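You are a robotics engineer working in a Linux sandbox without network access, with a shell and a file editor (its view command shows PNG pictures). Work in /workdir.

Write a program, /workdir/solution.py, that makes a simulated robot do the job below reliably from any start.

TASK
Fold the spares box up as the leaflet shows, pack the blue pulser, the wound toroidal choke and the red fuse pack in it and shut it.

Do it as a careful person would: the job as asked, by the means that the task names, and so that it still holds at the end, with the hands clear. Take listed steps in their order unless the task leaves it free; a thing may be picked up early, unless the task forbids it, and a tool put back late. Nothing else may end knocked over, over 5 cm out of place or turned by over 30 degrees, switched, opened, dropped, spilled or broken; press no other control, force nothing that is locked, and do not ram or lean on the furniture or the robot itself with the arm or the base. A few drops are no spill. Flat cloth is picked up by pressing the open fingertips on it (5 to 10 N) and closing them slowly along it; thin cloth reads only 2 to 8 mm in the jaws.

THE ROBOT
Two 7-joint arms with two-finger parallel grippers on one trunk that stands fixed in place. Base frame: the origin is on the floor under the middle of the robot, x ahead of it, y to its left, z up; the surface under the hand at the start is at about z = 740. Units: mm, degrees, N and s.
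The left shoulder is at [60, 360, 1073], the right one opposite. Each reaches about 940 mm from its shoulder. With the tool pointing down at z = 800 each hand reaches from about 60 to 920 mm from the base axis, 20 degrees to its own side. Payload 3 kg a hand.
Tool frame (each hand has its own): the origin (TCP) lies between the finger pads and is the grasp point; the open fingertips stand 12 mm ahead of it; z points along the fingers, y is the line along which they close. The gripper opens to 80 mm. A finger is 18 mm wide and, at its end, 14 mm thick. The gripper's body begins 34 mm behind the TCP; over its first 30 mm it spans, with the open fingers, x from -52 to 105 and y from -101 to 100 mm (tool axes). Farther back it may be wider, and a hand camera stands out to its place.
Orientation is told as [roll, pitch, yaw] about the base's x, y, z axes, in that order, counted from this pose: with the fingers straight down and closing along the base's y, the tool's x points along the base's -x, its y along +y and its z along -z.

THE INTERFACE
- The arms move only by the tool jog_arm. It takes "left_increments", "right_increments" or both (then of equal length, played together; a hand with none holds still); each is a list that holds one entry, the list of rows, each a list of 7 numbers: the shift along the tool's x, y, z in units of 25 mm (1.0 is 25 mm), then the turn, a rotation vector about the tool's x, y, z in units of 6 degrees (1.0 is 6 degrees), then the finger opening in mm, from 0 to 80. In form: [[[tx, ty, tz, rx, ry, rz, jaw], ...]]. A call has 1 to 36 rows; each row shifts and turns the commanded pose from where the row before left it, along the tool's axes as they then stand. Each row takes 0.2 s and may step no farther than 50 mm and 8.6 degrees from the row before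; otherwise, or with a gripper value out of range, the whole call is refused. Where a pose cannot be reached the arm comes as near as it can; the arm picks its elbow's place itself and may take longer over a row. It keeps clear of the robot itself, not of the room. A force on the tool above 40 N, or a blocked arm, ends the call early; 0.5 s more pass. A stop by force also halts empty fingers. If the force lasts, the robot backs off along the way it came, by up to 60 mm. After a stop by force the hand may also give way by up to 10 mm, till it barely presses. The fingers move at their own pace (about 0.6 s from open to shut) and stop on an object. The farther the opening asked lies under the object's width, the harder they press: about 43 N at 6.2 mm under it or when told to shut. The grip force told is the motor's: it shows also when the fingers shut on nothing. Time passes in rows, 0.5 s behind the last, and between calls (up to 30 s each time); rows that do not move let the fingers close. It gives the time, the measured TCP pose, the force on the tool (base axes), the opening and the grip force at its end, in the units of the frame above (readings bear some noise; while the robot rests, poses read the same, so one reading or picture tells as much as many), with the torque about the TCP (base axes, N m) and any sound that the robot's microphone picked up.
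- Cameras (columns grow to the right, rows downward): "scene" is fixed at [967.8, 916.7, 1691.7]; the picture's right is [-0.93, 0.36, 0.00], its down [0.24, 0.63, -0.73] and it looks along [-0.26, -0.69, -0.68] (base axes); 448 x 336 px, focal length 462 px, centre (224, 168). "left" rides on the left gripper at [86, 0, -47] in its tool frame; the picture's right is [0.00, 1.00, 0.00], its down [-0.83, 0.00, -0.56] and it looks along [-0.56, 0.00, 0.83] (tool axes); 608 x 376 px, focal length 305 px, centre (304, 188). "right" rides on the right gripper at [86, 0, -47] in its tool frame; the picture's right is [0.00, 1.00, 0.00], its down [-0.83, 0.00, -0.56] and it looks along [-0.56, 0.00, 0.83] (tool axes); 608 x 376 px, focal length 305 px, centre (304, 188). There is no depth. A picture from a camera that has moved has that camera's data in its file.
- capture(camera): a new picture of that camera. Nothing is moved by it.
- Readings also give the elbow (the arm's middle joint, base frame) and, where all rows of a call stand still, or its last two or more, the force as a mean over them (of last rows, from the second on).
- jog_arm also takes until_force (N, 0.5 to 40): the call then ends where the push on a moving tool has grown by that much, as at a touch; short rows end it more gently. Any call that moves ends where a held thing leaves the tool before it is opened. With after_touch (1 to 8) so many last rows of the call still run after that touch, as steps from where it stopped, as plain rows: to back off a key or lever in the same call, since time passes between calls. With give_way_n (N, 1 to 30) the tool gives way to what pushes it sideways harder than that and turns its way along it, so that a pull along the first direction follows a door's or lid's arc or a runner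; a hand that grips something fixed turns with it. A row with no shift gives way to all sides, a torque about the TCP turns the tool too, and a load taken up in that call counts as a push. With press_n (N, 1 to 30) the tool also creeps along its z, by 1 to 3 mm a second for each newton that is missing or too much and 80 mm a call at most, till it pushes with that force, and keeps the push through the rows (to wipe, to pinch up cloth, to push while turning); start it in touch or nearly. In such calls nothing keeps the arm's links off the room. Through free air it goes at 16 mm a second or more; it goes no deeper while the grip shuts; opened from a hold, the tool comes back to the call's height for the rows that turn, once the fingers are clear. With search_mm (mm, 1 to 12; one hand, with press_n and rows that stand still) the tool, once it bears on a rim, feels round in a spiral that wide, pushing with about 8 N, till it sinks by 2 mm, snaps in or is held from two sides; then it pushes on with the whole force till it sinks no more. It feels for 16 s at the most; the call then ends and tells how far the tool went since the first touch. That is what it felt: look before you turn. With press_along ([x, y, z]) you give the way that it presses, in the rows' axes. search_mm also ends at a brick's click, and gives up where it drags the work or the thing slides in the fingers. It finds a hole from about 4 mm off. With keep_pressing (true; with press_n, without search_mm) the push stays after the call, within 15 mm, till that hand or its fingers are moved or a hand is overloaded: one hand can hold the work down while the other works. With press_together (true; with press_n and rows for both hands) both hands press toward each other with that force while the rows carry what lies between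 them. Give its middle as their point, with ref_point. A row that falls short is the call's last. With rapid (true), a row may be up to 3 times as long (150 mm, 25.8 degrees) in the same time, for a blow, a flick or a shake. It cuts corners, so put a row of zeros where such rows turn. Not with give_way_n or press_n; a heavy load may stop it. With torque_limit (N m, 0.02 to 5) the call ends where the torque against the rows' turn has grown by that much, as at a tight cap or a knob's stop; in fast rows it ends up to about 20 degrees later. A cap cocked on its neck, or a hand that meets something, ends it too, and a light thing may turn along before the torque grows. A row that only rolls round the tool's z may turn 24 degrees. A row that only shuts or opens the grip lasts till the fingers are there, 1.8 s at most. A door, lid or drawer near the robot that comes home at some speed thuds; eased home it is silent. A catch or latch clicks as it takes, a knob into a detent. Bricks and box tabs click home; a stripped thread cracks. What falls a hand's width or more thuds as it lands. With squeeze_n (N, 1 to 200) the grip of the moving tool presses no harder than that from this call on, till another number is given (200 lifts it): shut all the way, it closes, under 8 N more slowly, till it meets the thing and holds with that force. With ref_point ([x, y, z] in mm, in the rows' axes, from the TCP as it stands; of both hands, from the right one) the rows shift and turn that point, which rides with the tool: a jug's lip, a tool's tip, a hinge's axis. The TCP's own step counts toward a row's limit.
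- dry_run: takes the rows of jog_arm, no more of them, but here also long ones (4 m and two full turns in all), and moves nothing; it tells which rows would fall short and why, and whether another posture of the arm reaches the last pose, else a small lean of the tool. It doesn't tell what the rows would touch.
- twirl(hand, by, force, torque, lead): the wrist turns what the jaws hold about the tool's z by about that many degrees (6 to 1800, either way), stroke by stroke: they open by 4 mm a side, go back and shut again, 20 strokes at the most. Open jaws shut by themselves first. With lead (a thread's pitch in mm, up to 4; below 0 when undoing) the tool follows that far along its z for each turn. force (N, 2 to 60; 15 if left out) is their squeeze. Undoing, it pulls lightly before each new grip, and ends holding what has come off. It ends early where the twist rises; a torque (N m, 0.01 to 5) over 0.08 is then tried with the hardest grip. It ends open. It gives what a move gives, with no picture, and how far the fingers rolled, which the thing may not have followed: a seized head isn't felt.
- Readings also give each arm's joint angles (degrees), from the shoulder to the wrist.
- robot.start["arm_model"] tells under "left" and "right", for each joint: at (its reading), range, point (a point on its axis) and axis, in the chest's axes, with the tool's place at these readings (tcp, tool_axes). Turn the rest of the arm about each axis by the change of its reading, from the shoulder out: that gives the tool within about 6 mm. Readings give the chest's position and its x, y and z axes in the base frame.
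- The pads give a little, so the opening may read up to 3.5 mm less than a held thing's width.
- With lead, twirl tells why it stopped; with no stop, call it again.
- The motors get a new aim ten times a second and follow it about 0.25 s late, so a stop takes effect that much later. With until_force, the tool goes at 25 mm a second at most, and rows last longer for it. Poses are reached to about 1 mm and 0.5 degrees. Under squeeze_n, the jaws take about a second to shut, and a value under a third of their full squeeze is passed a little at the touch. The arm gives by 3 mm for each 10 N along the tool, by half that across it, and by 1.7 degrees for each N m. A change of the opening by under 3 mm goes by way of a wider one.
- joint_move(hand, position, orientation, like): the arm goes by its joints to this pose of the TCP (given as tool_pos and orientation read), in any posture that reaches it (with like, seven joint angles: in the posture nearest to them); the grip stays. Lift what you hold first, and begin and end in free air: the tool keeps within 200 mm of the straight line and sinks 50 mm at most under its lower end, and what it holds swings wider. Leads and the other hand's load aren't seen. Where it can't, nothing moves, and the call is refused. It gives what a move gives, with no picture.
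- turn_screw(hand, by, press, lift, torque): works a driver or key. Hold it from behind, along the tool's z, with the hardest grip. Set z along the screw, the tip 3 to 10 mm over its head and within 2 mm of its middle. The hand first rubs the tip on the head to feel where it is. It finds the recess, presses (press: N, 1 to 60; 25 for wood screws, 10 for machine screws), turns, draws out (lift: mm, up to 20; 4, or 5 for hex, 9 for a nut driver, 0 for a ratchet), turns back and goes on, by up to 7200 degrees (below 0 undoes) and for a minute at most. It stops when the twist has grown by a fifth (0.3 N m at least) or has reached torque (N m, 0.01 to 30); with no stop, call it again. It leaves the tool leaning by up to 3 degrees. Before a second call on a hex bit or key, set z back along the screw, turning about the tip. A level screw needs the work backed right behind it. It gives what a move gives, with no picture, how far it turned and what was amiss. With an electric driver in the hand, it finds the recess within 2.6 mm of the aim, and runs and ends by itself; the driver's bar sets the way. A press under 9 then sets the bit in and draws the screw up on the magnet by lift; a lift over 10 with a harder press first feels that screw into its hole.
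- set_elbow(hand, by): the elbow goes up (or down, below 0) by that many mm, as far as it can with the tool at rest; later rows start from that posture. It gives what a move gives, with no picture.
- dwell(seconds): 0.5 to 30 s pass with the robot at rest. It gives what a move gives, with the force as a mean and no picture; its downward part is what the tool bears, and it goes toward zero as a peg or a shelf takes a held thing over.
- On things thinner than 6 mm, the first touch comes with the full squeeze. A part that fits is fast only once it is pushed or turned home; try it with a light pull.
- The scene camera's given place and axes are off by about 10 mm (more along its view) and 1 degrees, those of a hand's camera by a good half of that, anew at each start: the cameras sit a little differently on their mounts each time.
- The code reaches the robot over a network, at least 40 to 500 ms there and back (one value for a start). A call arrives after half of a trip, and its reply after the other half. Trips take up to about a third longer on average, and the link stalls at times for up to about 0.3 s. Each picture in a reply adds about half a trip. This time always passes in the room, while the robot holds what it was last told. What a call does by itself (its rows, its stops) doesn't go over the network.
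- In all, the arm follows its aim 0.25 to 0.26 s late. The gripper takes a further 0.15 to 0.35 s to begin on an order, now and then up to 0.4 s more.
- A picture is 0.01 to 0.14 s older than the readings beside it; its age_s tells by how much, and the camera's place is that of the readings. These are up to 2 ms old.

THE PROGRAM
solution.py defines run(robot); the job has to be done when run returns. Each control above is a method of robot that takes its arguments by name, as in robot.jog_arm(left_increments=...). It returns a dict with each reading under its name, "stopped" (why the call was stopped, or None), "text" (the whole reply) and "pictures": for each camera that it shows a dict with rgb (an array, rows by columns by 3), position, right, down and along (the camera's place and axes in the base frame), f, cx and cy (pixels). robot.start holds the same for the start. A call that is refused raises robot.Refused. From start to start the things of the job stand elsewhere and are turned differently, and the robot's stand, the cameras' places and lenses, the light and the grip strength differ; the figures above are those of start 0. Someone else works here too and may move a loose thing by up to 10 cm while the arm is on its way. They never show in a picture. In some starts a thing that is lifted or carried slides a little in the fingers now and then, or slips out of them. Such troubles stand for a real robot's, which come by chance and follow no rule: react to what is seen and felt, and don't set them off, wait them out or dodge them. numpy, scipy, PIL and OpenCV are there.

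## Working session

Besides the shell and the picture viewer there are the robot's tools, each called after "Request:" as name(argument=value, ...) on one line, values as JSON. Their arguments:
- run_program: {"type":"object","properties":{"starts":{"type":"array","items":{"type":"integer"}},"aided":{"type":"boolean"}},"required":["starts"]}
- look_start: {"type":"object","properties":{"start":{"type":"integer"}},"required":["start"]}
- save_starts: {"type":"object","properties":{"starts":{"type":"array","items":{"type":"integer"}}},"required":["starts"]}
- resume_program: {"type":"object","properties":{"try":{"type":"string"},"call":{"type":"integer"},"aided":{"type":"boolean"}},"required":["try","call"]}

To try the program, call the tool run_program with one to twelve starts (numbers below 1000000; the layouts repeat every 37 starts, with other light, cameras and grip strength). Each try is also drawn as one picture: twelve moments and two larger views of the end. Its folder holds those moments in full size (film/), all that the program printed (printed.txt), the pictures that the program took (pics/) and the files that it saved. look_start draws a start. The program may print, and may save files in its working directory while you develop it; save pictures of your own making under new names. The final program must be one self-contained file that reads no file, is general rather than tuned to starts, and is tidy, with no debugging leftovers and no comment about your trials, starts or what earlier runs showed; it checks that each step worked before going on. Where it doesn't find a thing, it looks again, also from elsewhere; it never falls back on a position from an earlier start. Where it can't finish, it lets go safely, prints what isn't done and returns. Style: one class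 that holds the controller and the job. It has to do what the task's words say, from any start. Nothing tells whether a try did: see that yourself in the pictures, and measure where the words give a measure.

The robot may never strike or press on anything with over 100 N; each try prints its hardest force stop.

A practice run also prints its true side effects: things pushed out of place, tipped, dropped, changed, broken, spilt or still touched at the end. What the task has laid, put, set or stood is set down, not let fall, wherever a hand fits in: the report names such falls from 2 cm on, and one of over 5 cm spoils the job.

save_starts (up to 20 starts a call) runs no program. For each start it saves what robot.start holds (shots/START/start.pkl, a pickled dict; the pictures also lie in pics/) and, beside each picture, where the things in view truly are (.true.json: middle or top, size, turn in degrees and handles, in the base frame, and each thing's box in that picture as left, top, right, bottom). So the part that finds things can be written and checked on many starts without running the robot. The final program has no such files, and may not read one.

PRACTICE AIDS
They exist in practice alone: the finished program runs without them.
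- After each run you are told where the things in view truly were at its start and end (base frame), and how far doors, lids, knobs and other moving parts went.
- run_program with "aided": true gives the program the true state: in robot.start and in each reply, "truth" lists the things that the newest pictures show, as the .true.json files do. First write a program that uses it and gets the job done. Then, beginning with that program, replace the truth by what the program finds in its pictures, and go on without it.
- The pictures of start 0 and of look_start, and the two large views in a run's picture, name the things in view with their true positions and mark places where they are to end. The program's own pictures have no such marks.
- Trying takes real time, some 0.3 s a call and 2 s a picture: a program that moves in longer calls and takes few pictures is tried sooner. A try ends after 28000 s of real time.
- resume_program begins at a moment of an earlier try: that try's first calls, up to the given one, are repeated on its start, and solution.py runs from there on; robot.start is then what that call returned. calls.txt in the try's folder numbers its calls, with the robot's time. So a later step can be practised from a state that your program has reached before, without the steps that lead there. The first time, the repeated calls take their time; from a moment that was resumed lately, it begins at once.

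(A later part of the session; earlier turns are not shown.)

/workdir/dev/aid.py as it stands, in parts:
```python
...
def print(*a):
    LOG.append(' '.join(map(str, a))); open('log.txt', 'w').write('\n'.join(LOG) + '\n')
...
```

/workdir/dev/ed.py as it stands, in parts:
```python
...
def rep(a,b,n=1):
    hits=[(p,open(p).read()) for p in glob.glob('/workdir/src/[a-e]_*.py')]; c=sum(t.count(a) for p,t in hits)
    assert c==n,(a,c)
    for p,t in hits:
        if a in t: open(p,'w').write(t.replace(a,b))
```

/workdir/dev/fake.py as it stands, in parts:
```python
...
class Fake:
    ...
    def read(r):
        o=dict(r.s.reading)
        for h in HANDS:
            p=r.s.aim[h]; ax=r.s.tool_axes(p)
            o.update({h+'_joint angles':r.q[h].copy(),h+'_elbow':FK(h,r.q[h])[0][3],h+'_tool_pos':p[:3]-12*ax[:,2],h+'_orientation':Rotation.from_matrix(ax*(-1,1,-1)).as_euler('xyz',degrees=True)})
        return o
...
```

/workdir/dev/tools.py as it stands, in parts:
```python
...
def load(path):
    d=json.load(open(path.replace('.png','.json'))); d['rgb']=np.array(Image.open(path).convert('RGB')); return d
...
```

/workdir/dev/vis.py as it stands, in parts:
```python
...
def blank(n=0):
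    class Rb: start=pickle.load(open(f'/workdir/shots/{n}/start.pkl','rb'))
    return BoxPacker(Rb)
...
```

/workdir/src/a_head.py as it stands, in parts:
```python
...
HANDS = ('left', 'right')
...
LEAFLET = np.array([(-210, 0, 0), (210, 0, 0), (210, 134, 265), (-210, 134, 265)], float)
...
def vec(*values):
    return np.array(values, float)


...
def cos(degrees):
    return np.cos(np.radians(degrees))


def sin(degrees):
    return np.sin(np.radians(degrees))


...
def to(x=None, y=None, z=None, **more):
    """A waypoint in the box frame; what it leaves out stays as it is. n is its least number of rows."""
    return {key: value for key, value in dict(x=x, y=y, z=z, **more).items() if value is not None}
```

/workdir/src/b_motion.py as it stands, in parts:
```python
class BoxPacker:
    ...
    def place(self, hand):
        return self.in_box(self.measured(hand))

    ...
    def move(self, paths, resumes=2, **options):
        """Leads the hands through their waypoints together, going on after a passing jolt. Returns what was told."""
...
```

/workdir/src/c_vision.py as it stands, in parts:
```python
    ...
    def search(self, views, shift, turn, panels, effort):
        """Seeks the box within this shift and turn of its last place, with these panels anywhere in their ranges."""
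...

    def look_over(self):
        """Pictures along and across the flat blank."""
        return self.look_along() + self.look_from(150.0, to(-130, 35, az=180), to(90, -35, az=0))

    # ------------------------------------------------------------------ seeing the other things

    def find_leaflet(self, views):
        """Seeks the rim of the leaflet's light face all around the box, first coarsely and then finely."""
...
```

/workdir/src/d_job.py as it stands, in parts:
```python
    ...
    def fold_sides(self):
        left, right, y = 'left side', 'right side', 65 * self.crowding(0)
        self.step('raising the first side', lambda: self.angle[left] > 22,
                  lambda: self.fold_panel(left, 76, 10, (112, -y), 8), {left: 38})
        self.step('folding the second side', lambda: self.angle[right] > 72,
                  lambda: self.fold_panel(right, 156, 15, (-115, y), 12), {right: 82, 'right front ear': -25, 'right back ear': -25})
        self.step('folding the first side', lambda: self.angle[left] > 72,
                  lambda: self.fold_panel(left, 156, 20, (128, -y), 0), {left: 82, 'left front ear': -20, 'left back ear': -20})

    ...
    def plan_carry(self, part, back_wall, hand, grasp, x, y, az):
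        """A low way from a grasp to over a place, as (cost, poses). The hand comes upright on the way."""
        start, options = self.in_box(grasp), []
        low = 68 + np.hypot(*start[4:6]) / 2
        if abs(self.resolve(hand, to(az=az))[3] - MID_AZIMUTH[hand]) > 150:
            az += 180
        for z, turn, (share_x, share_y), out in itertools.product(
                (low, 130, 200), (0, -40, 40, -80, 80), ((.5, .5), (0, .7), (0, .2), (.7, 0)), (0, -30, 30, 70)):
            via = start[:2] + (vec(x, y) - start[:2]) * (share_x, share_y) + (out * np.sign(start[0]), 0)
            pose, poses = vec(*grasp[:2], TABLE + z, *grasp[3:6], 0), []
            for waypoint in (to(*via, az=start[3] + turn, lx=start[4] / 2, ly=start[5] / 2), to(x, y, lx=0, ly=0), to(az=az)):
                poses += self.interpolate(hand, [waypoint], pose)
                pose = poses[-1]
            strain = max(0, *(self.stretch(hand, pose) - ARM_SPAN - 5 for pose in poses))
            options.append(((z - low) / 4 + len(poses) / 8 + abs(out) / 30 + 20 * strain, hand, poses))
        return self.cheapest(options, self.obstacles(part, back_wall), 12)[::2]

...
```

```bash
cd /workdir && cat > dev/T <<'E'
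#!/usr/bin/env python3
# T run name: when a thing moved
import sys,glob,pickle,numpy as np
d=sorted(glob.glob(f'/workdir/runs/{sys.argv[1]}*'),key=len)[0]; last=None
L={int(l.split()[0][1:]):l for l in list(open(d+'/log.txt'))[::-1] if l[0]=='#'}
for r in map(pickle.loads,pickle.load(open(d+'/records.pkl','rb'))):
    t=[v for k,v in r['T'].items() if sys.argv[2] in k and 'goal' not in k]
    if not t: continue
    t=t[0]; v=np.r_[t['centre'],t['yaw'],t.get('tilt',0)]; st=r['state']; a=np.radians(st['yaw']); u=(v[:3]-st['origin'])
    if last is None or abs(v-last).max()>3: print(r['n'],L.get(r['n'],'x x').split()[1],v.round(),'box',round(st['mirror']*(u[0]*np.cos(a)+u[1]*np.sin(a))),round(-u[0]*np.sin(a)+u[1]*np.cos(a))); last=v
E
chmod +x dev/T; dev/T 097_start51 fuse; dev/G 097_start51 258 310 200 | grep -v 'rise\|let_go'
```

```text
1 station [ 476. -209.  750.    5.    0.] box 179 -70
75 hold_and_reach [ 477. -206.  752.    5.   11.] box 138 -120
77 fold_ear [ 474. -193.  755.    5.   90.] box 125 -119
268 travel [ 474. -194.  803.   10.   84.] box 120 -22
269 travel [456. -76. 805.  11.  84.] box 3 2
270 travel [452. -38. 804.  12. 105.] box -34 12
273 let_go [453. -30. 758.   6.  90.] box -41 16
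#258 travel t608 B[79. 1.4 256.4] F[0 -1 1] w76 | 
#259 travel t609 B[101.5 -13.2 256.9] F[1 0 0] w76 | 
#260 travel t611 B[118. -25.5 220.1] F[0 0 0] w76 | 
#261 travel t612 B[116.2 -25.4 115.5] F[0 0 0] w76 | 
#262 travel t613 B[116.9 -24.3 82.3] F[0 0 0] w76 | 
#263 part pack True [-1.2 4.3 -0.] least0.6
#264 travel t614 B[113.4 -22.8 80.3] F[1 0 0] w76 | 
#265 pick t616 B[113.4 -22.8 35.9] F[1 0 0] w76 |
#266 pick t617 B[113.8 -22.2 2.4] F[0 0 -1] w76 | 
#267 pick t619 B[112.8 -22.1 2.6] F[0 0 0] w55 | 
#268 travel t621 B[113.6 -21.5 67.9] F[0 0 0] w53 | 
#269 travel t622 B[-4.1 2.5 69.8] F[1 0 1] w52 | box=[-73 30]-11t0 RS=91 BW=27
#270 travel t624 B[-44.7 12.7 63.9] F[-1 -4 4] w52 | box=[-103 42]-15t0 BW=25 // stopped in row 3 (right hand): t
packing the red fuse pack: a hand was stopped
#277 fit // q0.31 err[13.4 -98.5 23.] RW107/98
#279 station t637 A[-37.5 125.1 259.8] F[0 -1 1] w80 B[40.2 -115.3 174.6] F[1 1 0] w80 |
#281 fit q0.82 err[0.1 -0.8 -0.4] 
#281 part pulser True [1.7 -0.7 0.2] least0.86
#281 part choke True [-1.9 0.3 -1.] least0.86
#282 travel t644 A[39.4 98.2 259.9] F[0 0 0] w80 | box=[-1 0]0t0
#283 travel t646 A[-37.2 77.7 258.9] F[0 -1 0] w80 | 
#284 travel t647 A[-153.5 40.8 255.4] F[0 -1 0] w80 | 
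#285 travel t649 A[-266. 4. 256.6] F[-1 0 0] w80 |
#286 travel t650 A[-307.6 -2.7 298.2] F[0 0 0] w80 | 
#287 travel t651 A[-395.3 16.8 298.9] F[1 0 0] w80 |
#288 joint_move left [-11. -27. -0. 149. 0. 58. -170.]
#289 travel t655 B[186.2 -92.2 190.4] F[1 0 0] w72 |
#290 travel t657 B[193.6 -64.4 212.3] F[0 0 0] w72 | 
#291 travel t658 B[203.4 -33.4 236.7] F[0 0 0] w72 | 
#292 travel t659 B[211.6 -4.6 259.5] F[0 0 0] w72 | 
#293 travel t660 B[213.1 -0.5 153.1] F[1 0 0] w72 | 
#294 travel t662 B[212.3 0.5 79.1] F[1 1 0] w72 |
#295 part // pack False [19.8 -158.7 -1.] least0.6
#299 part // pack True [6.4 -11.2 -5.8] least0.5
#300 travel t665 B[178.7 -4.3 259.9] F[0 0 1] w72 | 
#301 travel t667 B[77.7 -4.4 259.7] F[0 0 0] w72 | 
#302 travel t668 B[78.3 -4.8 153.8] F[0 0 0] w72 | 
#303 travel t669 B[77. -2.7 82.6] F[0 -2 0] w72 |
#304 part // pack False [6.4 -11.2 -5.8] least0.6
#308 part // pack True [6.3 -11.4 -6.2] least0.5
#309 travel t673 B[78.1 -8.3 81.6] F[0 0 0] w72 |
#310 pick t675 B[77.7 -7.2 49.6] F[2 -3 4] w72 | // stopped in row 2 (right hand): t
packing the red fuse pack: a hand was stopped
```

```bash
cd /workdir && cat dev/ed.py; cp -r src /tmp/src_097; python3 - <<'E'
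exec(open('/workdir/dev/ed.py').read())
rep("""elif not resumes or not stop or re.search(r'blocked \\((?!hand on something outside)', stop):""","""elif not resumes or not stop or 'blocked' in stop:""")
rep("(128, -y), 0)","(128, -y), 6)")
rep("low = 68 +","low = 84 +")
rep('''    def look_over(self):
        """Pictures along and across the flat blank."""
''','''    def look_over(self):
        """Pictures along and across the flat blank. The hands come in high, since the leaflet may stand under them."""
        def way_in(x, y, z):
            return to(z=max(z, LEAFLET[:, 2].max() + 30), n=3), to(*vec(x, y) * min(1, 280 / np.hypot(x, y)))

        self.move({hand: way_in(*self.place(hand)[:3]) for hand in HANDS})
''')
E
DO='s.look_over()' dev/F 0,1,2,3,4,5,6,8,9,10,11,12,13,14,15,16,17,18,19,20,21,22,23,24,25,26,27,28,29,30,31,32,33,34,35,36,44 | grep ':'; dev/PP | grep '\*\|z[0-9]\|pack\|fetc'
```

```text
import glob
def rep(a,b,n=1):
    hits=[(p,open(p).read()) for p in glob.glob('/workdir/src/[a-e]_*.py')]; c=sum(t.count(a) for p,t in hits)
    assert c==n,(a,c)
    for p,t in hits:
        if a in t: open(p,'w').write(t.replace(a,b))
0 -38 -160 LSfo:c-2 BWfo:c-3 | bL20/23+4* 
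2 -43 -72 LSfo:c-2 BWfo:c-3 | bL20/22+3* 
3 -59 -80 LSfo:c-2 BWfo:c-3 | bL40/36+3z104* wR10/30+3 
4 -90 -116 slidb:R-2 LSfo:c-2 BWfo:c-3 packr:L-16 | rR10/27+3
6 -58 -75 LSfo:c-2 BWfo:c-3 | bL30/29+3* 
8 -43 -70 LSfo:c-2 BWfo:c-3 | bL40/35+3z104* 
9 -36 -125 LSfo:c-2 BWfo:c-3 | bL30/29+3* 
10 -86 -70 LSfo:c-2 BWfo:c-3 | wR0/1+17z130 
12 -55 -80 LSfo:c-2 BWfo:c-3 packb:R-1 | bL20/41+5 
13 -77 -37 LSfo:c-2 BWfo:c-3 packb:L-24 | bR20/30+4 
17 -24 -75 LSfo:c-2 BWfo:c-3 | bL40/35+6z104 
20 -112 -32 LSfo:c-2 F:a-1 BWfo:c-3 packw:L-19 | bR0/0+2* 
29 -15 -152 LSfo:c-2 BWfo:L-20 BWfo:c-3 | bL20/23+4* rR10/32+1
30 -77 -75 LSfo:c-2 BWfo:c-3 | bL20/22+2* 
36 -45 -130 LSfo:c-2 BWfo:c-3 | bL40/45+3z104* 
44 -102 -37 LSfo:c-2 F:a-8 BWfo:c-3 | bR30/20+2* 
```

```bash
cd /workdir && python3 - <<'E'
exec(open('/workdir/dev/ed.py').read())
rep("(128, -y), 6)","(128, -y), 5)")
E
dev/mk 's.run()' Logged
```

```text
(no output)
```

Request:
run_program(starts=[74,75,81,89,91,93,94,96,101,103,106,109], aided=true)

```text
start 74: the program ran to its end; ended at 695 s after 292 calls; force stops 0; side effects: none; picture: runs/100_start74/film.png
truly, at the start (base frame, mm): spares box middle [618.0, 92.0, 741.0], turned -38.0 degrees; blue pulser middle [853.0, 109.0, 750.0], turned -40.0 degrees; spares box inside top [619.0, 94.0, 743.0], turned -38.0 degrees; wound toroidal choke middle [607.0, -269.0, 750.0], turned 133.0 degrees; red fuse pack middle [693.0, -104.0, 750.0], turned -79.0 degrees; spares box left back ear middle [599.0, 238.0, 741.0], turned to 0.0 degrees (shut 90.0, open 0.0); spares box back wall middle [682.0, 173.0, 741.0], turned to -0.0 degrees (shut 90.0, open 0.0); spares box left side middle [535.0, 158.0, 741.0], turned to 0.0 degrees (shut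 90.0, open 0.0); spares box left lid wing middle [670.0, 312.0, 741.0], turned to 0.0 degrees (shut 90.0, open 0.0); spares box lid middle [743.0, 250.0, 741.0], turned to 0.0 degrees (shut 90.0, open 0.0); spares box right front ear middle [635.0, -56.0, 741.0], turned to -0.0 degrees (shut 90.0, open 0.0); spares box right back ear middle [764.0, 107.0, 741.0], turned to 0.0 degrees (shut 90.0, open 0.0); spares box left front ear middle [470.0, 75.0, 741.0], turned to -0.0 degrees (shut 90.0, open 0.0); spares box right lid wing middle [819.0, 193.0, 741.0], turned to 0.0 degrees (shut 90.0, open 0.0); spares box inner wall middle [520.0, -31.0, 741.0], turned to 0.0 degrees (shut 90.0, open 0.0); spares box right side middle [701.0, 27.0, 741.0], turned to 0.0 degrees (shut 90.0, open 0.0)
truly, at the end (base frame, mm): spares box wall top middle [485.0, -105.0, 790.0], turned to 82.9 degrees (shut 90.0, open 0.0); spares box lid middle [535.0, -40.0, 790.0], turned to 91.1 degrees (shut 90.0, open 0.0); spares box lid flap middle [490.0, -99.0, 771.0], turned to 88.6 degrees (shut 90.0, open 0.0); spares box inner wall middle [488.0, -102.0, 767.0], turned to 96.1 degrees (shut 90.0, open 0.0); spares box front wall middle [483.0, -108.0, 766.0], turned to 89.4 degrees (shut 90.0, open 0.0); spares box back wall middle [580.0, 18.0, 766.0], turned to 88.4 degrees (shut 90.0, open 0.0); spares box right lid wing middle [593.0, -88.0, 772.0], turned to 98.2 degrees (shut 90.0, open 0.0); spares box right side middle [596.0, -94.0, 766.0], turned to 90.0 degrees (shut 90.0, open 0.0); spares box left lid wing middle [475.0, 3.0, 772.0], turned to 98.7 degrees (shut 90.0, open 0.0); spares box left side middle [467.0, 5.0, 766.0], turned to 89.1 degrees (shut 90.0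, open 0.0); leaflet middle [919.0, -151.0, 873.0], turned -129.0 degrees; small toroid middle [836.0, 406.0, 757.0], turned -136.0 degrees
truly, parts that move: spares box left back ear turns from 90 (shut) to 0 (open) degrees: 0 at the start, -48.9 to 92.7 on the way, 89.5 at the end; spares box back wall turns from 90 (shut) to 0 (open) degrees: -0 at the start, -0.5 to 90.5 on the way, 88.4 at the end; spares box left side turns from 90 (shut) to 0 (open) degrees: 0 at the start, 0 to 152.2 on the way, 89.1 at the end; spares box left lid wing turns from 90 (shut) to 0 (open) degrees: 0 at the start, 0 to 172 on the way, 98.7 at the end; spares box lid turns from 90 (shut) to 0 (open) degrees: 0 at the start, -0.2 to 91.1 on the way, 91.1 at the end; spares box right front ear turns from 90 (shut) to 0 (open) degrees: -0 at the start, -39.2 to 92.5 on the way, 89.6 at the end; spares box right back ear turns from 90 (shut) to 0 (open) degrees: 0 at the start, -39.2 to 94.6 on the way, 89.5 at the end; spares box left front ear turns from 90 (shut) to 0 (open) degrees: -0 at the start, -49 to 92.3 on the way, 89.6 at the end

start 75: the program ran to its end; ended at 448 s after 177 calls; force stops 1, the hardest at 42 N; side effects: none; picture: runs/100_start75/film.png
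truly, at the start (base frame, mm): spares box middle [553.0, 31.0, 741.0], turned -91.0 degrees; blue pulser middle [772.0, -183.0, 750.0], turned 91.0 degrees; spares box inside top [555.0, 31.0, 743.0], turned -91.0 degrees; wound toroidal choke middle [447.0, -240.0, 750.0], turned -167.0 degrees; red fuse pack middle [642.0, -201.0, 750.0], turned 151.0 degrees; leaflet middle [588.0, -381.0, 873.0], turned 179.0 degrees; spares box left back ear middle [658.0, 134.0, 741.0], turned to 0.0 degrees (shut 90.0, open 0.0); spares box left side middle [555.0, 136.0, 741.0], turned to -0.0 degrees (shut 90.0, open 0.0); spares box back wall middle [656.0, 28.0, 741.0], turned to -0.0 degrees (shut 90.0, open 0.0); spares box left lid wing middle [759.0, 122.0, 741.0], turned to 0.0 degrees (shut 90.0, open 0.0); spares box lid middle [754.0, 26.0, 741.0], turned to 0.0 degrees (shut 90.0, open 0.0); spares box left front ear middle [450.0, 138.0, 741.0], turned to -0.0 degrees (shut 90.0, open 0.0); spares box front wall middle [450.0, 33.0, 741.0], turned to -0.0 degrees (shut 90.0, open 0.0); spares box right back ear middle [654.0, -77.0, 741.0], turned to 0.0 degrees (shut 90.0, open 0.0); spares box right side middle [551.0, -75.0, 741.0], turned to 0.0 degrees (shut 90.0, open 0.0); spares box wall top middle [422.0, 33.0, 741.0], turned to -0.0 degrees (shut 90.0, open 0.0)
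truly, at the end (base frame, mm): spares box middle [501.0, 15.0, 742.0], turned -96.0 degrees; blue pulser middle [772.0, -183.0, 750.0], turned 91.0 degrees; spares box inside top [503.0, 15.0, 743.0], turned -96.0 degrees; wound toroidal choke middle [447.0, -240.0, 750.0], turned -167.0 degrees; red fuse pack middle [642.0, -201.0, 750.0], turned 151.0 degrees; spares box right front ear middle [417.0, -31.0, 767.0], turned to 83.2 degrees (shut 90.0, open 0.0); spares box inner wall middle [379.0, 27.0, 774.0], turned to 92.6 degrees (shut 90.0, open 0.0); spares box left back ear middle [584.0, 63.0, 767.0], turned to 84.5 degrees (shut 90.0, open 0.0); spares box right side middle [493.0, -68.0, 766.0], turned to 86.1 degrees (shut 90.0, open 0.0); spares box left front ear middle [428.0, 76.0, 767.0], turned to 84.4 degrees (shut 90.0, open 0.0); spares box wall top middle [372.0, 28.0, 751.0], turned to 12.4 degrees (shut 90.0, open 0.0); spares box front wall middle [399.0, 25.0, 746.0], turned to 10.2 degrees (shut 90.0, open 0.0); spares box left lid wing middle [714.0, 90.0, 742.0], turned to 0.8 degrees (shut 90.0, open 0.0); spares box lid middle [701.0, -5.0, 742.0], turned to 0.1 degrees (shut 90.0, open 0.0); spares box back wall middle [604.0, 5.0, 742.0], turned to -0.1 degrees (shut 90.0, open 0.0); spares box right back ear middle [573.0, -49.0, 767.0], turned to 85.8 degrees (shut 90.0, open 0.0)
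truly, parts that move: spares box left back ear turns from 90 (shut) to 0 (open) degrees: 0 at the start, -47.4 to 104.8 on the way, 84.5 at the end; spares box left side turns from 90 (shut) to 0 (open) degrees: -0 at the start, -0 to 151.8 on the way, 86.6 at the end; spares box back wall turns from 90 (shut) to 0 (open) degrees: -0 at the start, -1 to 0.1 on the way, -0.1 at the end; spares box left lid wing turns from 90 (shut) to 0 (open) degrees: 0 at the start, 0 to 0.9 on the way, 0.8 at the end; spares box lid turns from 90 (shut) to 0 (open) degrees: 0 at the start, -0.3 to 0.3 on the way, 0.1 at the end; spares box left front ear turns from 90 (shut) to 0 (open) degrees: -0 at the start, -47.4 to 91.2 on the way, 84.4 at the end; spares box front wall turns from 90 (shut) to 0 (open) degrees: -0 at the start, -0.1 to 57.4 on the way, 10.2 at the end; spares box right back ear turns from 90 (shut) to 0 (open) degrees: 0 at the start, -56.4 to 107.8 on the way, 85.8 at the end

start 81: the program ran to its end; ended at 684 s after 322 calls; force stops 0; side effects: none; picture: runs/100_start81/film.png
truly, at the start (base frame, mm): spares box middle [473.0, 16.0, 741.0], turned -102.0 degrees; blue pulser middle [887.0, -150.0, 750.0], turned 63.0 degrees; spares box inside top [475.0, 16.0, 743.0], turned -102.0 degrees; wound toroidal choke middle [600.0, -209.0, 750.0], turned -51.0 degrees; red fuse pack middle [378.0, -232.0, 750.0], turned 106.0 degrees; leaflet middle [669.0, -363.0, 873.0], turned -178.0 degrees; spares box left back ear middle [595.0, 99.0, 741.0], turned to 0.0 degrees (shut 90.0, open 0.0); spares box left side middle [494.0, 120.0, 741.0], turned to 0.0 degrees (shut 90.0, open 0.0); spares box right back ear middle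 [552.0, -108.0, 741.0], turned to 0.0 degrees (shut 90.0, open 0.0); spares box right side middle [452.0, -87.0, 741.0], turned to 0.0 degrees (shut 90.0, open 0.0); spares box back wall middle [574.0, -5.0, 741.0], turned to -0.0 degrees (shut 90.0, open 0.0); spares box left lid wing middle [692.0, 68.0, 741.0], turned to 0.0 degrees (shut 90.0, open 0.0); spares box left front ear middle [391.0, 141.0, 741.0], turned to -0.0 degrees (shut 90.0, open 0.0); spares box lid middle [670.0, -24.0, 741.0], turned to 0.0 degrees (shut 90.0, open 0.0); spares box right lid wing middle [654.0, -118.0, 741.0], turned to 0.0 degrees (shut 90.0, open 0.0); spares box right front ear middle [349.0, -66.0, 741.0], turned to -0.0 degrees (shut 90.0, open 0.0)
truly, at the end (base frame, mm): spares box wall top middle [361.0, 51.0, 790.0], turned to 83.9 degrees (shut 90.0, open 0.0); spares box lid middle [441.0, 29.0, 791.0], turned to 91.6 degrees (shut 90.0, open 0.0); spares box lid flap middle [369.0, 49.0, 773.0], turned to 87.8 degrees (shut 90.0, open 0.0); spares box inner wall middle [365.0, 50.0, 767.0], turned to 95.2 degrees (shut 90.0, open 0.0); spares box front wall middle [358.0, 52.0, 766.0], turned to 89.4 degrees (shut 90.0, open 0.0); spares box back wall middle [511.0, 9.0, 766.0], turned to 87.3 degrees (shut 90.0, open 0.0); spares box left lid wing middle [458.0, 101.0, 773.0], turned to 98.5 degrees (shut 90.0, open 0.0); spares box left side middle [456.0, 109.0, 766.0], turned to 90.5 degrees (shut 90.0, open 0.0); spares box right lid wing middle [418.0, -42.0, 773.0], turned to 98.6 degrees (shut 90.0, open 0.0); spares box right side middle [412.0, -48.0, 766.0], turned to 89.2 degrees (shut 90.0, open 0.0); leaflet middle [669.0, -363.0, 873.0], turned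 -178.0 degrees
truly, parts that move: spares box left back ear turns from 90 (shut) to 0 (open) degrees: 0 at the start, -54.4 to 90.7 on the way, 89.4 at the end; spares box left side turns from 90 (shut) to 0 (open) degrees: 0 at the start, 0 to 153.7 on the way, 90.5 at the end; spares box right back ear turns from 90 (shut) to 0 (open) degrees: 0 at the start, -52.7 to 92 on the way, 89.4 at the end; spares box right side turns from 90 (shut) to 0 (open) degrees: 0 at the start, 0 to 153.2 on the way, 89.2 at the end; spares box back wall turns from 90 (shut) to 0 (open) degrees: -0 at the start, -0.9 to 90.5 on the way, 87.3 at the end; spares box left lid wing turns from 90 (shut) to 0 (open) degrees: 0 at the start, 0 to 172 on the way, 98.5 at the end; spares box left front ear turns from 90 (shut) to 0 (open) degrees: -0 at the start, -54.4 to 91.4 on the way, 89.6 at the end; spares box lid turns from 90 (shut) to 0 (open) degrees: 0 at the start, -0.6 to 91.8 on the way, 91.6 at the end

start 89: the program ran to its end; ended at 636 s after 296 calls; force stops 3, the hardest at 40 N; side effects: none; picture: runs/100_start89/film.png
truly, at the start (base frame, mm): spares box middle [566.0, -26.0, 741.0], turned -110.0 degrees; blue pulser middle [828.0, -262.0, 750.0], turned -55.0 degrees; spares box inside top [567.0, -26.0, 743.0], turned -110.0 degrees; wound toroidal choke middle [616.0, -241.0, 750.0], turned -129.0 degrees; red fuse pack middle [471.0, -243.0, 750.0], turned -19.0 degrees; leaflet middle [663.0, -438.0, 873.0], turned 177.0 degrees; spares box left side middle [602.0, 73.0, 741.0], turned to -0.0 degrees (shut 90.0, open 0.0); spares box left front ear middle [503.0, 109.0, 741.0], turned to -0.0 degrees (shut 90.0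, open 0.0); spares box left back ear middle [698.0, 38.0, 741.0], turned to 0.0 degrees (shut 90.0, open 0.0); spares box front wall middle [469.0, 10.0, 741.0], turned to -0.0 degrees (shut 90.0, open 0.0); spares box wall top middle [443.0, 19.0, 741.0], turned to -0.0 degrees (shut 90.0, open 0.0); spares box back wall middle [663.0, -61.0, 741.0], turned to -0.0 degrees (shut 90.0, open 0.0); spares box inner wall middle [418.0, 28.0, 741.0], turned to 0.0 degrees (shut 90.0, open 0.0); spares box left lid wing middle [790.0, -6.0, 741.0], turned to 0.0 degrees (shut 90.0, open 0.0); spares box right back ear middle [626.0, -160.0, 741.0], turned to 0.0 degrees (shut 90.0, open 0.0); spares box right side middle [529.0, -125.0, 741.0], turned to 0.0 degrees (shut 90.0, open 0.0)
truly, at the end (base frame, mm): spares box wall top middle [398.0, 50.0, 790.0], turned to 81.9 degrees (shut 90.0, open 0.0); spares box lid middle [474.0, 18.0, 789.0], turned to 91.7 degrees (shut 90.0, open 0.0); spares box lid flap middle [405.0, 47.0, 770.0], turned to 88.2 degrees (shut 90.0, open 0.0); spares box inner wall middle [402.0, 49.0, 767.0], turned to 97.2 degrees (shut 90.0, open 0.0); spares box front wall middle [395.0, 52.0, 766.0], turned to 89.5 degrees (shut 90.0, open 0.0); spares box back wall middle [542.0, -10.0, 766.0], turned to 88.4 degrees (shut 90.0, open 0.0); spares box left lid wing middle [500.0, 88.0, 771.0], turned to 98.9 degrees (shut 90.0, open 0.0); spares box left side middle [500.0, 96.0, 766.0], turned to 89.8 degrees (shut 90.0, open 0.0); spares box right lid wing middle [442.0, -49.0, 771.0], turned to 98.7 degrees (shut 90.0, open 0.0); spares box right side middle [436.0, -55.0, 766.0], turned to 89.2 degrees (shut 90.0, open 0.0); leaflet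 middle [663.0, -438.0, 873.0], turned 177.0 degrees
truly, parts that move: spares box left side turns from 90 (shut) to 0 (open) degrees: -0 at the start, -0 to 154.5 on the way, 89.8 at the end; spares box left front ear turns from 90 (shut) to 0 (open) degrees: -0 at the start, -57.1 to 90.2 on the way, 89.6 at the end; spares box left back ear turns from 90 (shut) to 0 (open) degrees: 0 at the start, -57.1 to 94.1 on the way, 89.5 at the end; spares box front wall turns from 90 (shut) to 0 (open) degrees: -0 at the start, -0.1 to 90.7 on the way, 89.5 at the end; spares box wall top turns from 90 (shut) to 0 (open) degrees: -0 at the start, -0 to 87.6 on the way, 81.9 at the end; spares box back wall turns from 90 (shut) to 0 (open) degrees: -0 at the start, -1.1 to 90.5 on the way, 88.4 at the end; spares box inner wall turns from 90 (shut) to 0 (open) degrees: 0 at the start, 0 to 134.2 on the way, 97.2 at the end; spares box left lid wing turns from 90 (shut) to 0 (open) degrees: 0 at the start, 0 to 172 on the way, 98.9 at the end

start 91: the program ran to its end; ended at 612 s after 298 calls; force stops 2, the hardest at 40 N; side effects: none; picture: runs/100_start91/film.png
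truly, at the start (base frame, mm): spares box middle [503.0, 60.0, 741.0], turned -24.0 degrees; blue pulser middle [933.0, 292.0, 750.0], turned -18.0 degrees; spares box inside top [503.0, 62.0, 743.0], turned -24.0 degrees; wound toroidal choke middle [752.0, 45.0, 750.0], turned -107.0 degrees; red fuse pack middle [605.0, -214.0, 750.0], turned 125.0 degrees; spares box lid middle [585.0, 244.0, 741.0], turned to -0.0 degrees (shut 90.0, open 0.0); spares box lid flap middle [623.0, 329.0, 741.0], turned to 0.0 degrees (shut 90.0, open 0.0); spares box left lid wing middle [499.0, 286.0, 741.0], turned to 0.0 degrees (shut 90.0, open 0.0); spares box right lid wing middle [673.0, 208.0, 741.0], turned to 0.0 degrees (shut 90.0, open 0.0); spares box back wall middle [545.0, 155.0, 741.0], turned to -0.0 degrees (shut 90.0, open 0.0); spares box left back ear middle [449.0, 197.0, 741.0], turned to 0.0 degrees (shut 90.0, open 0.0); spares box right back ear middle [641.0, 111.0, 741.0], turned to 0.0 degrees (shut 90.0, open 0.0); spares box right front ear middle [556.0, -79.0, 741.0], turned to -0.0 degrees (shut 90.0, open 0.0); spares box left side middle [406.0, 104.0, 741.0], turned to 0.0 degrees (shut 90.0, open 0.0); spares box right side middle [599.0, 17.0, 741.0], turned to 0.0 degrees (shut 90.0, open 0.0); small toroid middle [832.0, 472.0, 757.0], turned -135.0 degrees
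truly, at the end (base frame, mm): spares box wall top middle [451.0, -79.0, 790.0], turned to 84.2 degrees (shut 90.0, open 0.0); spares box lid middle [487.0, -5.0, 790.0], turned to 92.3 degrees (shut 90.0, open 0.0); spares box lid flap middle [454.0, -72.0, 771.0], turned to 87.3 degrees (shut 90.0, open 0.0); spares box inner wall middle [453.0, -76.0, 767.0], turned to 94.9 degrees (shut 90.0, open 0.0); spares box front wall middle [449.0, -82.0, 766.0], turned to 89.4 degrees (shut 90.0, open 0.0); spares box back wall middle [519.0, 61.0, 766.0], turned to 87.4 degrees (shut 90.0, open 0.0); spares box right lid wing middle [553.0, -40.0, 772.0], turned to 97.6 degrees (shut 90.0, open 0.0); spares box right side middle [557.0, -47.0, 766.0], turned to 89.5 degrees (shut 90.0, open 0.0); spares box left lid wing middle [419.0, 25.0, 772.0], turned to 98.3 degrees (shut 90.0, open 0.0); spares box left side middle [410.0, 25.0, 766.0], turned to 89.2 degrees (shut 90.0, open 0.0); leaflet middle [910.0, -70.0, 873.0], turned -129.0 degrees
truly, parts that move: spares box lid turns from 90 (shut) to 0 (open) degrees: -0 at the start, -0.9 to 92.3 on the way, 92.3 at the end; spares box lid flap turns from 90 (shut) to 0 (open) degrees: 0 at the start, 0 to 121.8 on the way, 87.3 at the end; spares box left lid wing turns from 90 (shut) to 0 (open) degrees: 0 at the start, 0 to 172 on the way, 98.3 at the end; spares box right lid wing turns from 90 (shut) to 0 (open) degrees: 0 at the start, 0 to 171.1 on the way, 97.6 at the end; spares box back wall turns from 90 (shut) to 0 (open) degrees: -0 at the start, -1.3 to 90.5 on the way, 87.4 at the end; spares box left back ear turns from 90 (shut) to 0 (open) degrees: 0 at the start, -36.9 to 94.4 on the way, 89.5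 at the end; spares box right back ear turns from 90 (shut) to 0 (open) degrees: 0 at the start, -39.2 to 93.9 on the way, 89.4 at the end; spares box right front ear turns from 90 (shut) to 0 (open) degrees: -0 at the start, -39.3 to 90.2 on the way, 89.6 at the end

start 93: the program ran to its end; ended at 353 s after 137 calls; force stops 2, the hardest at 41 N; side effects: none; picture: runs/100_start93/film.png
truly, at the start (base frame, mm): spares box middle [517.0, -79.0, 741.0], turned -102.0 degrees; blue pulser middle [907.0, -283.0, 750.0], turned -36.0 degrees; spares box inside top [518.0, -80.0, 743.0], turned -102.0 degrees; wound toroidal choke middle [746.0, -296.0, 750.0], turned -26.0 degrees; red fuse pack middle [328.0, -269.0, 750.0], turned 66.0 degrees; spares box left front ear middle [437.0, 46.0, 741.0], turned to -0.0 degrees (shut 90.0, open 0.0); spares box left side middle [539.0, 24.0, 741.0], turned to -0.0 degrees (shut 90.0, open 0.0); spares box front wall middle [416.0, -57.0, 741.0], turned to -0.0 degrees (shut 90.0, open 0.0); spares box wall top middle [389.0, -51.0, 741.0], turned to -0.0 degrees (shut 90.0, open 0.0); spares box inner wall middle [363.0, -46.0, 741.0], turned to 0.0 degrees (shut 90.0, open 0.0); spares box left back ear middle [639.0, 2.0, 741.0], turned to 0.0 degrees (shut 90.0, open 0.0); spares box back wall middle [618.0, -101.0, 741.0], turned to -0.0 degrees (shut 90.0, open 0.0); leaflet middle [541.0, -489.0, 873.0], turned -173.0 degrees; spares box right front ear middle [392.0, -160.0, 741.0], turned to -0.0 degrees (shut 90.0, open 0.0); spares box right side middle [494.0, -182.0, 741.0], turned to 0.0 degrees (shut 90.0, open 0.0); spares box left lid wing middle [737.0, -29.0, 741.0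], turned to 0.0 degrees (shut 90.0, open 0.0)
truly, at the end (base frame, mm): spares box middle [546.0, -90.0, 742.0], turned -103.0 degrees; blue pulser middle [907.0, -283.0, 750.0], turned -36.0 degrees; spares box inside top [547.0, -91.0, 743.0], turned -103.0 degrees; wound toroidal choke middle [746.0, -296.0, 750.0], turned -26.0 degrees; red fuse pack middle [328.0, -269.0, 750.0], turned 66.0 degrees; spares box inner wall middle [419.0, -61.0, 783.0], turned to 71.8 degrees (shut 90.0, open 0.0); spares box left back ear middle [636.0, -50.0, 770.0], turned to 82.8 degrees (shut 90.0, open 0.0); spares box wall top middle [421.0, -61.0, 759.0], turned to 0.5 degrees (shut 90.0, open 0.0); spares box front wall middle [447.0, -67.0, 749.0], turned to 19.2 degrees (shut 90.0, open 0.0); spares box left front ear middle [482.0, -16.0, 771.0], turned to 83.0 degrees (shut 90.0, open 0.0); spares box right front ear middle [455.0, -128.0, 771.0], turned to 81.7 degrees (shut 90.0, open 0.0); spares box back wall middle [646.0, -114.0, 742.0], turned to -0.0 degrees (shut 90.0, open 0.0); spares box right back ear middle [608.0, -166.0, 770.0], turned to 84.3 degrees (shut 90.0, open 0.0); spares box left side middle [565.0, -7.0, 765.0], turned to 79.0 degrees (shut 90.0, open 0.0); spares box lid middle [742.0, -137.0, 741.0], turned to 0.0 degrees (shut 90.0, open 0.0); spares box left lid wing middle [766.0, -44.0, 742.0], turned to 0.2 degrees (shut 90.0, open 0.0)
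truly, parts that move: spares box left front ear turns from 90 (shut) to 0 (open) degrees: -0 at the start, -46.9 to 87.5 on the way, 83 at the end; spares box left side turns from 90 (shut) to 0 (open) degrees: -0 at the start, -0 to 151.6 on the way, 79 at the end; spares box front wall turns from 90 (shut) to 0 (open) degrees: -0 at the start, -0.2 to 51.6 on the way, 19.2 at the end; spares box wall top turns from 90 (shut) to 0 (open) degrees: -0 at the start, -0.1 to 10.1 on the way, 0.5 at the end; spares box inner wall turns from 90 (shut) to 0 (open) degrees: 0 at the start, 0 to 77.7 on the way, 71.8 at the end; spares box left back ear turns from 90 (shut) to 0 (open) degrees: 0 at the start, -46.9 to 91.8 on the way, 82.8 at the end; spares box back wall turns from 90 (shut) to 0 (open) degrees: -0 at the start, -0.1 to 4.1 on the way, -0 at the end; spares box right front ear turns from 90 (shut) to 0 (open) degrees: -0 at the start, -58.7 to 87.2 on the way, 81.7 at the end

start 94: the program ran to its end; ended at 657 s after 296 calls; force stops 1, the hardest at 40 N; side effects: none; picture: runs/100_start94/film.png
truly, at the start (base frame, mm): spares box middle [504.0, -36.0, 741.0], turned -112.0 degrees; blue pulser middle [821.0, -183.0, 750.0], turned 78.0 degrees; spares box inside top [506.0, -36.0, 743.0], turned -112.0 degrees; wound toroidal choke middle [586.0, -227.0, 750.0], turned -120.0 degrees; red fuse pack middle [439.0, -223.0, 750.0], turned -123.0 degrees; leaflet middle [607.0, -408.0, 873.0], turned 174.0 degrees; spares box right back ear middle [559.0, -172.0, 741.0], turned to 0.0 degrees (shut 90.0, open 0.0); spares box right side middle [464.0, -134.0, 741.0], turned to 0.0 degrees (shut 90.0, open 0.0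); spares box left side middle [545.0, 62.0, 741.0], turned to 0.0 degrees (shut 90.0, open 0.0); spares box right lid wing middle [657.0, -202.0, 741.0], turned to 0.0 degrees (shut 90.0, open 0.0); spares box right front ear middle [367.0, -93.0, 741.0], turned to -0.0 degrees (shut 90.0, open 0.0); spares box left front ear middle [448.0, 102.0, 741.0], turned to -0.0 degrees (shut 90.0, open 0.0); spares box left back ear middle [640.0, 23.0, 741.0], turned to 0.0 degrees (shut 90.0, open 0.0); spares box back wall middle [600.0, -75.0, 741.0], turned to -0.0 degrees (shut 90.0, open 0.0); spares box front wall middle [409.0, 4.0, 741.0], turned to -0.0 degrees (shut 90.0, open 0.0); spares box left lid wing middle [730.0, -25.0, 741.0], turned to 0.0 degrees (shut 90.0, open 0.0)
truly, at the end (base frame, mm): spares box wall top middle [401.0, 12.0, 790.0], turned to 84.4 degrees (shut 90.0, open 0.0); spares box lid middle [477.0, -22.0, 790.0], turned to 92.3 degrees (shut 90.0, open 0.0); spares box lid flap middle [409.0, 9.0, 771.0], turned to 87.2 degrees (shut 90.0, open 0.0); spares box inner wall middle [405.0, 11.0, 766.0], turned to 94.7 degrees (shut 90.0, open 0.0); spares box front wall middle [398.0, 14.0, 766.0], turned to 89.4 degrees (shut 90.0, open 0.0); spares box back wall middle [544.0, -51.0, 766.0], turned to 87.4 degrees (shut 90.0, open 0.0); spares box left lid wing middle [504.0, 48.0, 772.0], turned to 98.7 degrees (shut 90.0, open 0.0); spares box left side middle [504.0, 56.0, 766.0], turned to 89.2 degrees (shut 90.0, open 0.0); spares box right lid wing middle [444.0, -88.0, 772.0], turned to 98.5 degrees (shut 90.0, open 0.0); spares box right side middle [437.0, -93.0, 766.0], turned to 89.2 degrees (shut 90.0, open 0.0); leaflet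 middle [607.0, -408.0, 873.0], turned 174.0 degrees
truly, parts that move: spares box right back ear turns from 90 (shut) to 0 (open) degrees: 0 at the start, -36.9 to 91.2 on the way, 89.4 at the end; spares box right side turns from 90 (shut) to 0 (open) degrees: 0 at the start, 0 to 149 on the way, 89.2 at the end; spares box left side turns from 90 (shut) to 0 (open) degrees: 0 at the start, 0 to 152.7 on the way, 89.2 at the end; spares box right lid wing turns from 90 (shut) to 0 (open) degrees: 0 at the start, 0 to 172 on the way, 98.5 at the end; spares box right front ear turns from 90 (shut) to 0 (open) degrees: -0 at the start, -36.9 to 90.2 on the way, 89.6 at the end; spares box left front ear turns from 90 (shut) to 0 (open) degrees: -0 at the start, -50.7 to 93 on the way, 89.6 at the end; spares box left back ear turns from 90 (shut) to 0 (open) degrees: 0 at the start, -50.7 to 89.4 on the way, 89.4 at the end; spares box back wall turns from 90 (shut) to 0 (open) degrees: -0 at the start, -1.4 to 90.5 on the way, 87.4 at the end

start 96: the program ran to its end; ended at 703 s after 321 calls; force stops 5, the hardest at 40 N; side effects: none; picture: runs/100_start96/film.png
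truly, at the start (base frame, mm): spares box middle [417.0, 5.0, 741.0], turned -65.0 degrees; blue pulser middle [834.0, -250.0, 750.0], turned 176.0 degrees; spares box inside top [418.0, 6.0, 743.0], turned -65.0 degrees; wound toroidal choke middle [573.0, -161.0, 750.0], turned 178.0 degrees; red fuse pack middle [294.0, -193.0, 750.0], turned -1.0 degrees; leaflet middle [508.0, -371.0, 873.0], turned 179.0 degrees; spares box back wall middle [510.0, 50.0, 741.0], turned to -0.0 degrees (shut 90.0, open 0.0); spares box left back ear middle [464.0, 145.0, 741.0], turned to 0.0 degrees (shut 90.0, open 0.0); spares box left side middle [372.0, 101.0, 741.0], turned to 0.0 degrees (shut 90.0, open 0.0); spares box lid middle [599.0, 92.0, 741.0], turned to -0.0 degrees (shut 90.0, open 0.0); spares box right back ear middle [555.0, -46.0, 741.0], turned to 0.0 degrees (shut 90.0, open 0.0); spares box left lid wing middle [561.0, 179.0, 741.0], turned to 0.0 degrees (shut 90.0, open 0.0); spares box right side middle [462.0, -90.0, 741.0], turned to -0.0 degrees (shut 90.0, open 0.0); spares box right lid wing middle [642.0, 7.0, 741.0], turned to 0.0 degrees (shut 90.0, open 0.0); spares box front wall middle [324.0, -39.0, 741.0], turned to -0.0 degrees (shut 90.0, open 0.0); spares box left front ear middle [277.0, 56.0, 741.0], turned to -0.0 degrees (shut 90.0, open 0.0)
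truly, at the end (base frame, mm): spares box middle [431.0, 2.0, 741.0], turned -64.0 degrees; spares box wall top middle [363.0, -32.0, 790.0], turned to 83.5 degrees (shut 90.0, open 0.0); spares box lid middle [437.0, 5.0, 790.0], turned to 92.1 degrees (shut 90.0, open 0.0); spares box lid flap middle [370.0, -29.0, 771.0], turned to 87.4 degrees (shut 90.0, open 0.0); spares box inner wall middle [366.0, -31.0, 767.0], turned to 95.6 degrees (shut 90.0, open 0.0); spares box front wall middle [360.0, -34.0, 766.0], turned to 89.4 degrees (shut 90.0, open 0.0); spares box back wall middle [503.0, 37.0, 766.0], turned to 87.4 degrees (shut 90.0, open 0.0); spares box right lid wing middle [468.0, -63.0, 772.0], turned to 98.8 degrees (shut 90.0, open 0.0); spares box right side middle [467.0, -71.0, 766.0], turned to 90.0 degrees (shut 90.0, open 0.0); spares box left lid wing middle [401.0, 70.0, 772.0], turned to 98.6 degrees (shut 90.0, open 0.0); spares box left side middle [394.0, 75.0, 766.0], turned to 89.3 degrees (shut 90.0, open 0.0); leaflet middle [508.0, -371.0, 873.0], turned 179.0 degrees; small toroid middle [922.0, 45.0, 757.0], turned 180.0 degrees
truly, parts that move: spares box back wall turns from 90 (shut) to 0 (open) degrees: -0 at the start, -1.1 to 90.5 on the way, 87.4 at the end; spares box left back ear turns from 90 (shut) to 0 (open) degrees: 0 at the start, -56.3 to 91.6 on the way, 89.4 at the end; spares box left side turns from 90 (shut) to 0 (open) degrees: 0 at the start, 0 to 154.2 on the way, 89.3 at the end; spares box lid turns from 90 (shut) to 0 (open) degrees: -0 at the start, -0.5 to 92.1 on the way, 92.1 at the end; spares box right back ear turns from 90 (shut) to 0 (open) degrees: 0 at the start, -58 to 92.7 on the way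, 89.4 at the end; spares box left lid wing turns from 90 (shut) to 0 (open) degrees: 0 at the start, 0 to 172 on the way, 98.6 at the end; spares box right side turns from 90 (shut) to 0 (open) degrees: -0 at the start, -0 to 154.7 on the way, 90 at the end; spares box right lid wing turns from 90 (shut) to 0 (open) degrees: 0 at the start, 0 to 172 on the way, 98.8 at the end

start 101: the program ran to its end; ended at 472 s after 196 calls; force stops 3, the hardest at 47 N; side effects: none; picture: runs/100_start101/film.png
truly, at the start (base frame, mm): spares box middle [665.0, 42.0, 741.0], turned 84.0 degrees; blue pulser middle [840.0, -138.0, 750.0], turned -149.0 degrees; spares box inside top [663.0, 42.0, 743.0], turned 84.0 degrees; wound toroidal choke middle [603.0, -203.0, 750.0], turned 163.0 degrees; red fuse pack middle [482.0, -178.0, 750.0], turned 94.0 degrees; leaflet middle [721.0, -375.0, 873.0], turned 177.0 degrees; spares box right back ear middle [574.0, 158.0, 741.0], turned to 0.0 degrees (shut 90.0, open 0.0); spares box left back ear middle [551.0, -52.0, 741.0], turned to 0.0 degrees (shut 90.0, open 0.0); spares box right side middle [676.0, 147.0, 741.0], turned to -0.0 degrees (shut 90.0, open 0.0); spares box left lid wing middle [451.0, -30.0, 741.0], turned to 0.0 degrees (shut 90.0, open 0.0); spares box right lid wing middle [472.0, 159.0, 741.0], turned to 0.0 degrees (shut 90.0, open 0.0); spares box left side middle [653.0, -63.0, 741.0], turned to -0.0 degrees (shut 90.0, open 0.0); spares box back wall middle [562.0, 53.0, 741.0], turned to -0.0 degrees (shut 90.0, open 0.0); spares box lid middle [465.0, 64.0, 741.0], turned to -0.0 degrees (shut 90.0, open 0.0); spares box right front ear middle [781.0,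 135.0, 741.0], turned to -0.0 degrees (shut 90.0, open 0.0); spares box front wall middle [767.0, 30.0, 741.0], turned to -0.0 degrees (shut 90.0, open 0.0)
truly, at the end (base frame, mm): spares box middle [511.0, 67.0, 741.0], turned 85.0 degrees; blue pulser middle [840.0, -138.0, 750.0], turned -149.0 degrees; spares box inside top [509.0, 67.0, 743.0], turned 85.0 degrees; wound toroidal choke middle [603.0, -203.0, 750.0], turned 163.0 degrees; red fuse pack middle [482.0, -178.0, 750.0], turned 94.0 degrees; spares box inner wall middle [597.0, 59.0, 793.0], turned to 74.5 degrees (shut 90.0, open 0.0); spares box wall top middle [620.0, 58.0, 783.0], turned to 36.0 degrees (shut 90.0, open 0.0); spares box left front ear middle [584.0, 7.0, 767.0], turned to 85.8 degrees (shut 90.0, open 0.0); spares box front wall middle [605.0, 59.0, 761.0], turned to 52.0 degrees (shut 90.0, open 0.0); spares box right back ear middle [438.0, 129.0, 767.0], turned to 84.0 degrees (shut 90.0, open 0.0); spares box right front ear middle [594.0, 114.0, 767.0], turned to 85.0 degrees (shut 90.0, open 0.0); spares box back wall middle [408.0, 75.0, 742.0], turned to 0.0 degrees (shut 90.0, open 0.0); spares box left back ear middle [429.0, 18.0, 766.0], turned to 85.3 degrees (shut 90.0, open 0.0); spares box left side middle [504.0, -15.0, 766.0], turned to 88.0 degrees (shut 90.0, open 0.0); spares box lid middle [311.0, 84.0, 742.0], turned to -0.1 degrees (shut 90.0, open 0.0); spares box right side middle [518.0, 149.0, 766.0], turned to 86.9 degrees (shut 90.0, open 0.0)
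truly, parts that move: spares box right back ear turns from 90 (shut) to 0 (open) degrees: 0 at the start, -50.9 to 104.4 on the way, 84 at the end; spares box left back ear turns from 90 (shut) to 0 (open) degrees: 0 at the start, -59.5 to 102.9 on the way, 85.3 at the end; spares box right side turns from 90 (shut) to 0 (open) degrees: -0 at the start, -0.1 to 152.7 on the way, 86.9 at the end; spares box left lid wing turns from 90 (shut) to 0 (open) degrees: 0 at the start, 0 to 0.1 on the way, 0.1 at the end; spares box right lid wing turns from 90 (shut) to 0 (open) degrees: 0 at the start, 0 to 0 on the way, 0 at the end; spares box left side turns from 90 (shut) to 0 (open) degrees: -0 at the start, -0 to 155.1 on the way, 88 at the end; spares box back wall turns from 90 (shut) to 0 (open) degrees: -0 at the start, -1.2 to 2.7 on the way, 0 at the end; spares box lid turns from 90 (shut) to 0 (open) degrees: -0 at the start, -0.5 to 0.9 on the way, -0.1 at the end

start 103: the program ran to its end; ended at 713 s after 322 calls; force stops 1, the hardest at 40 N; side effects: none; picture: runs/100_start103/film.png
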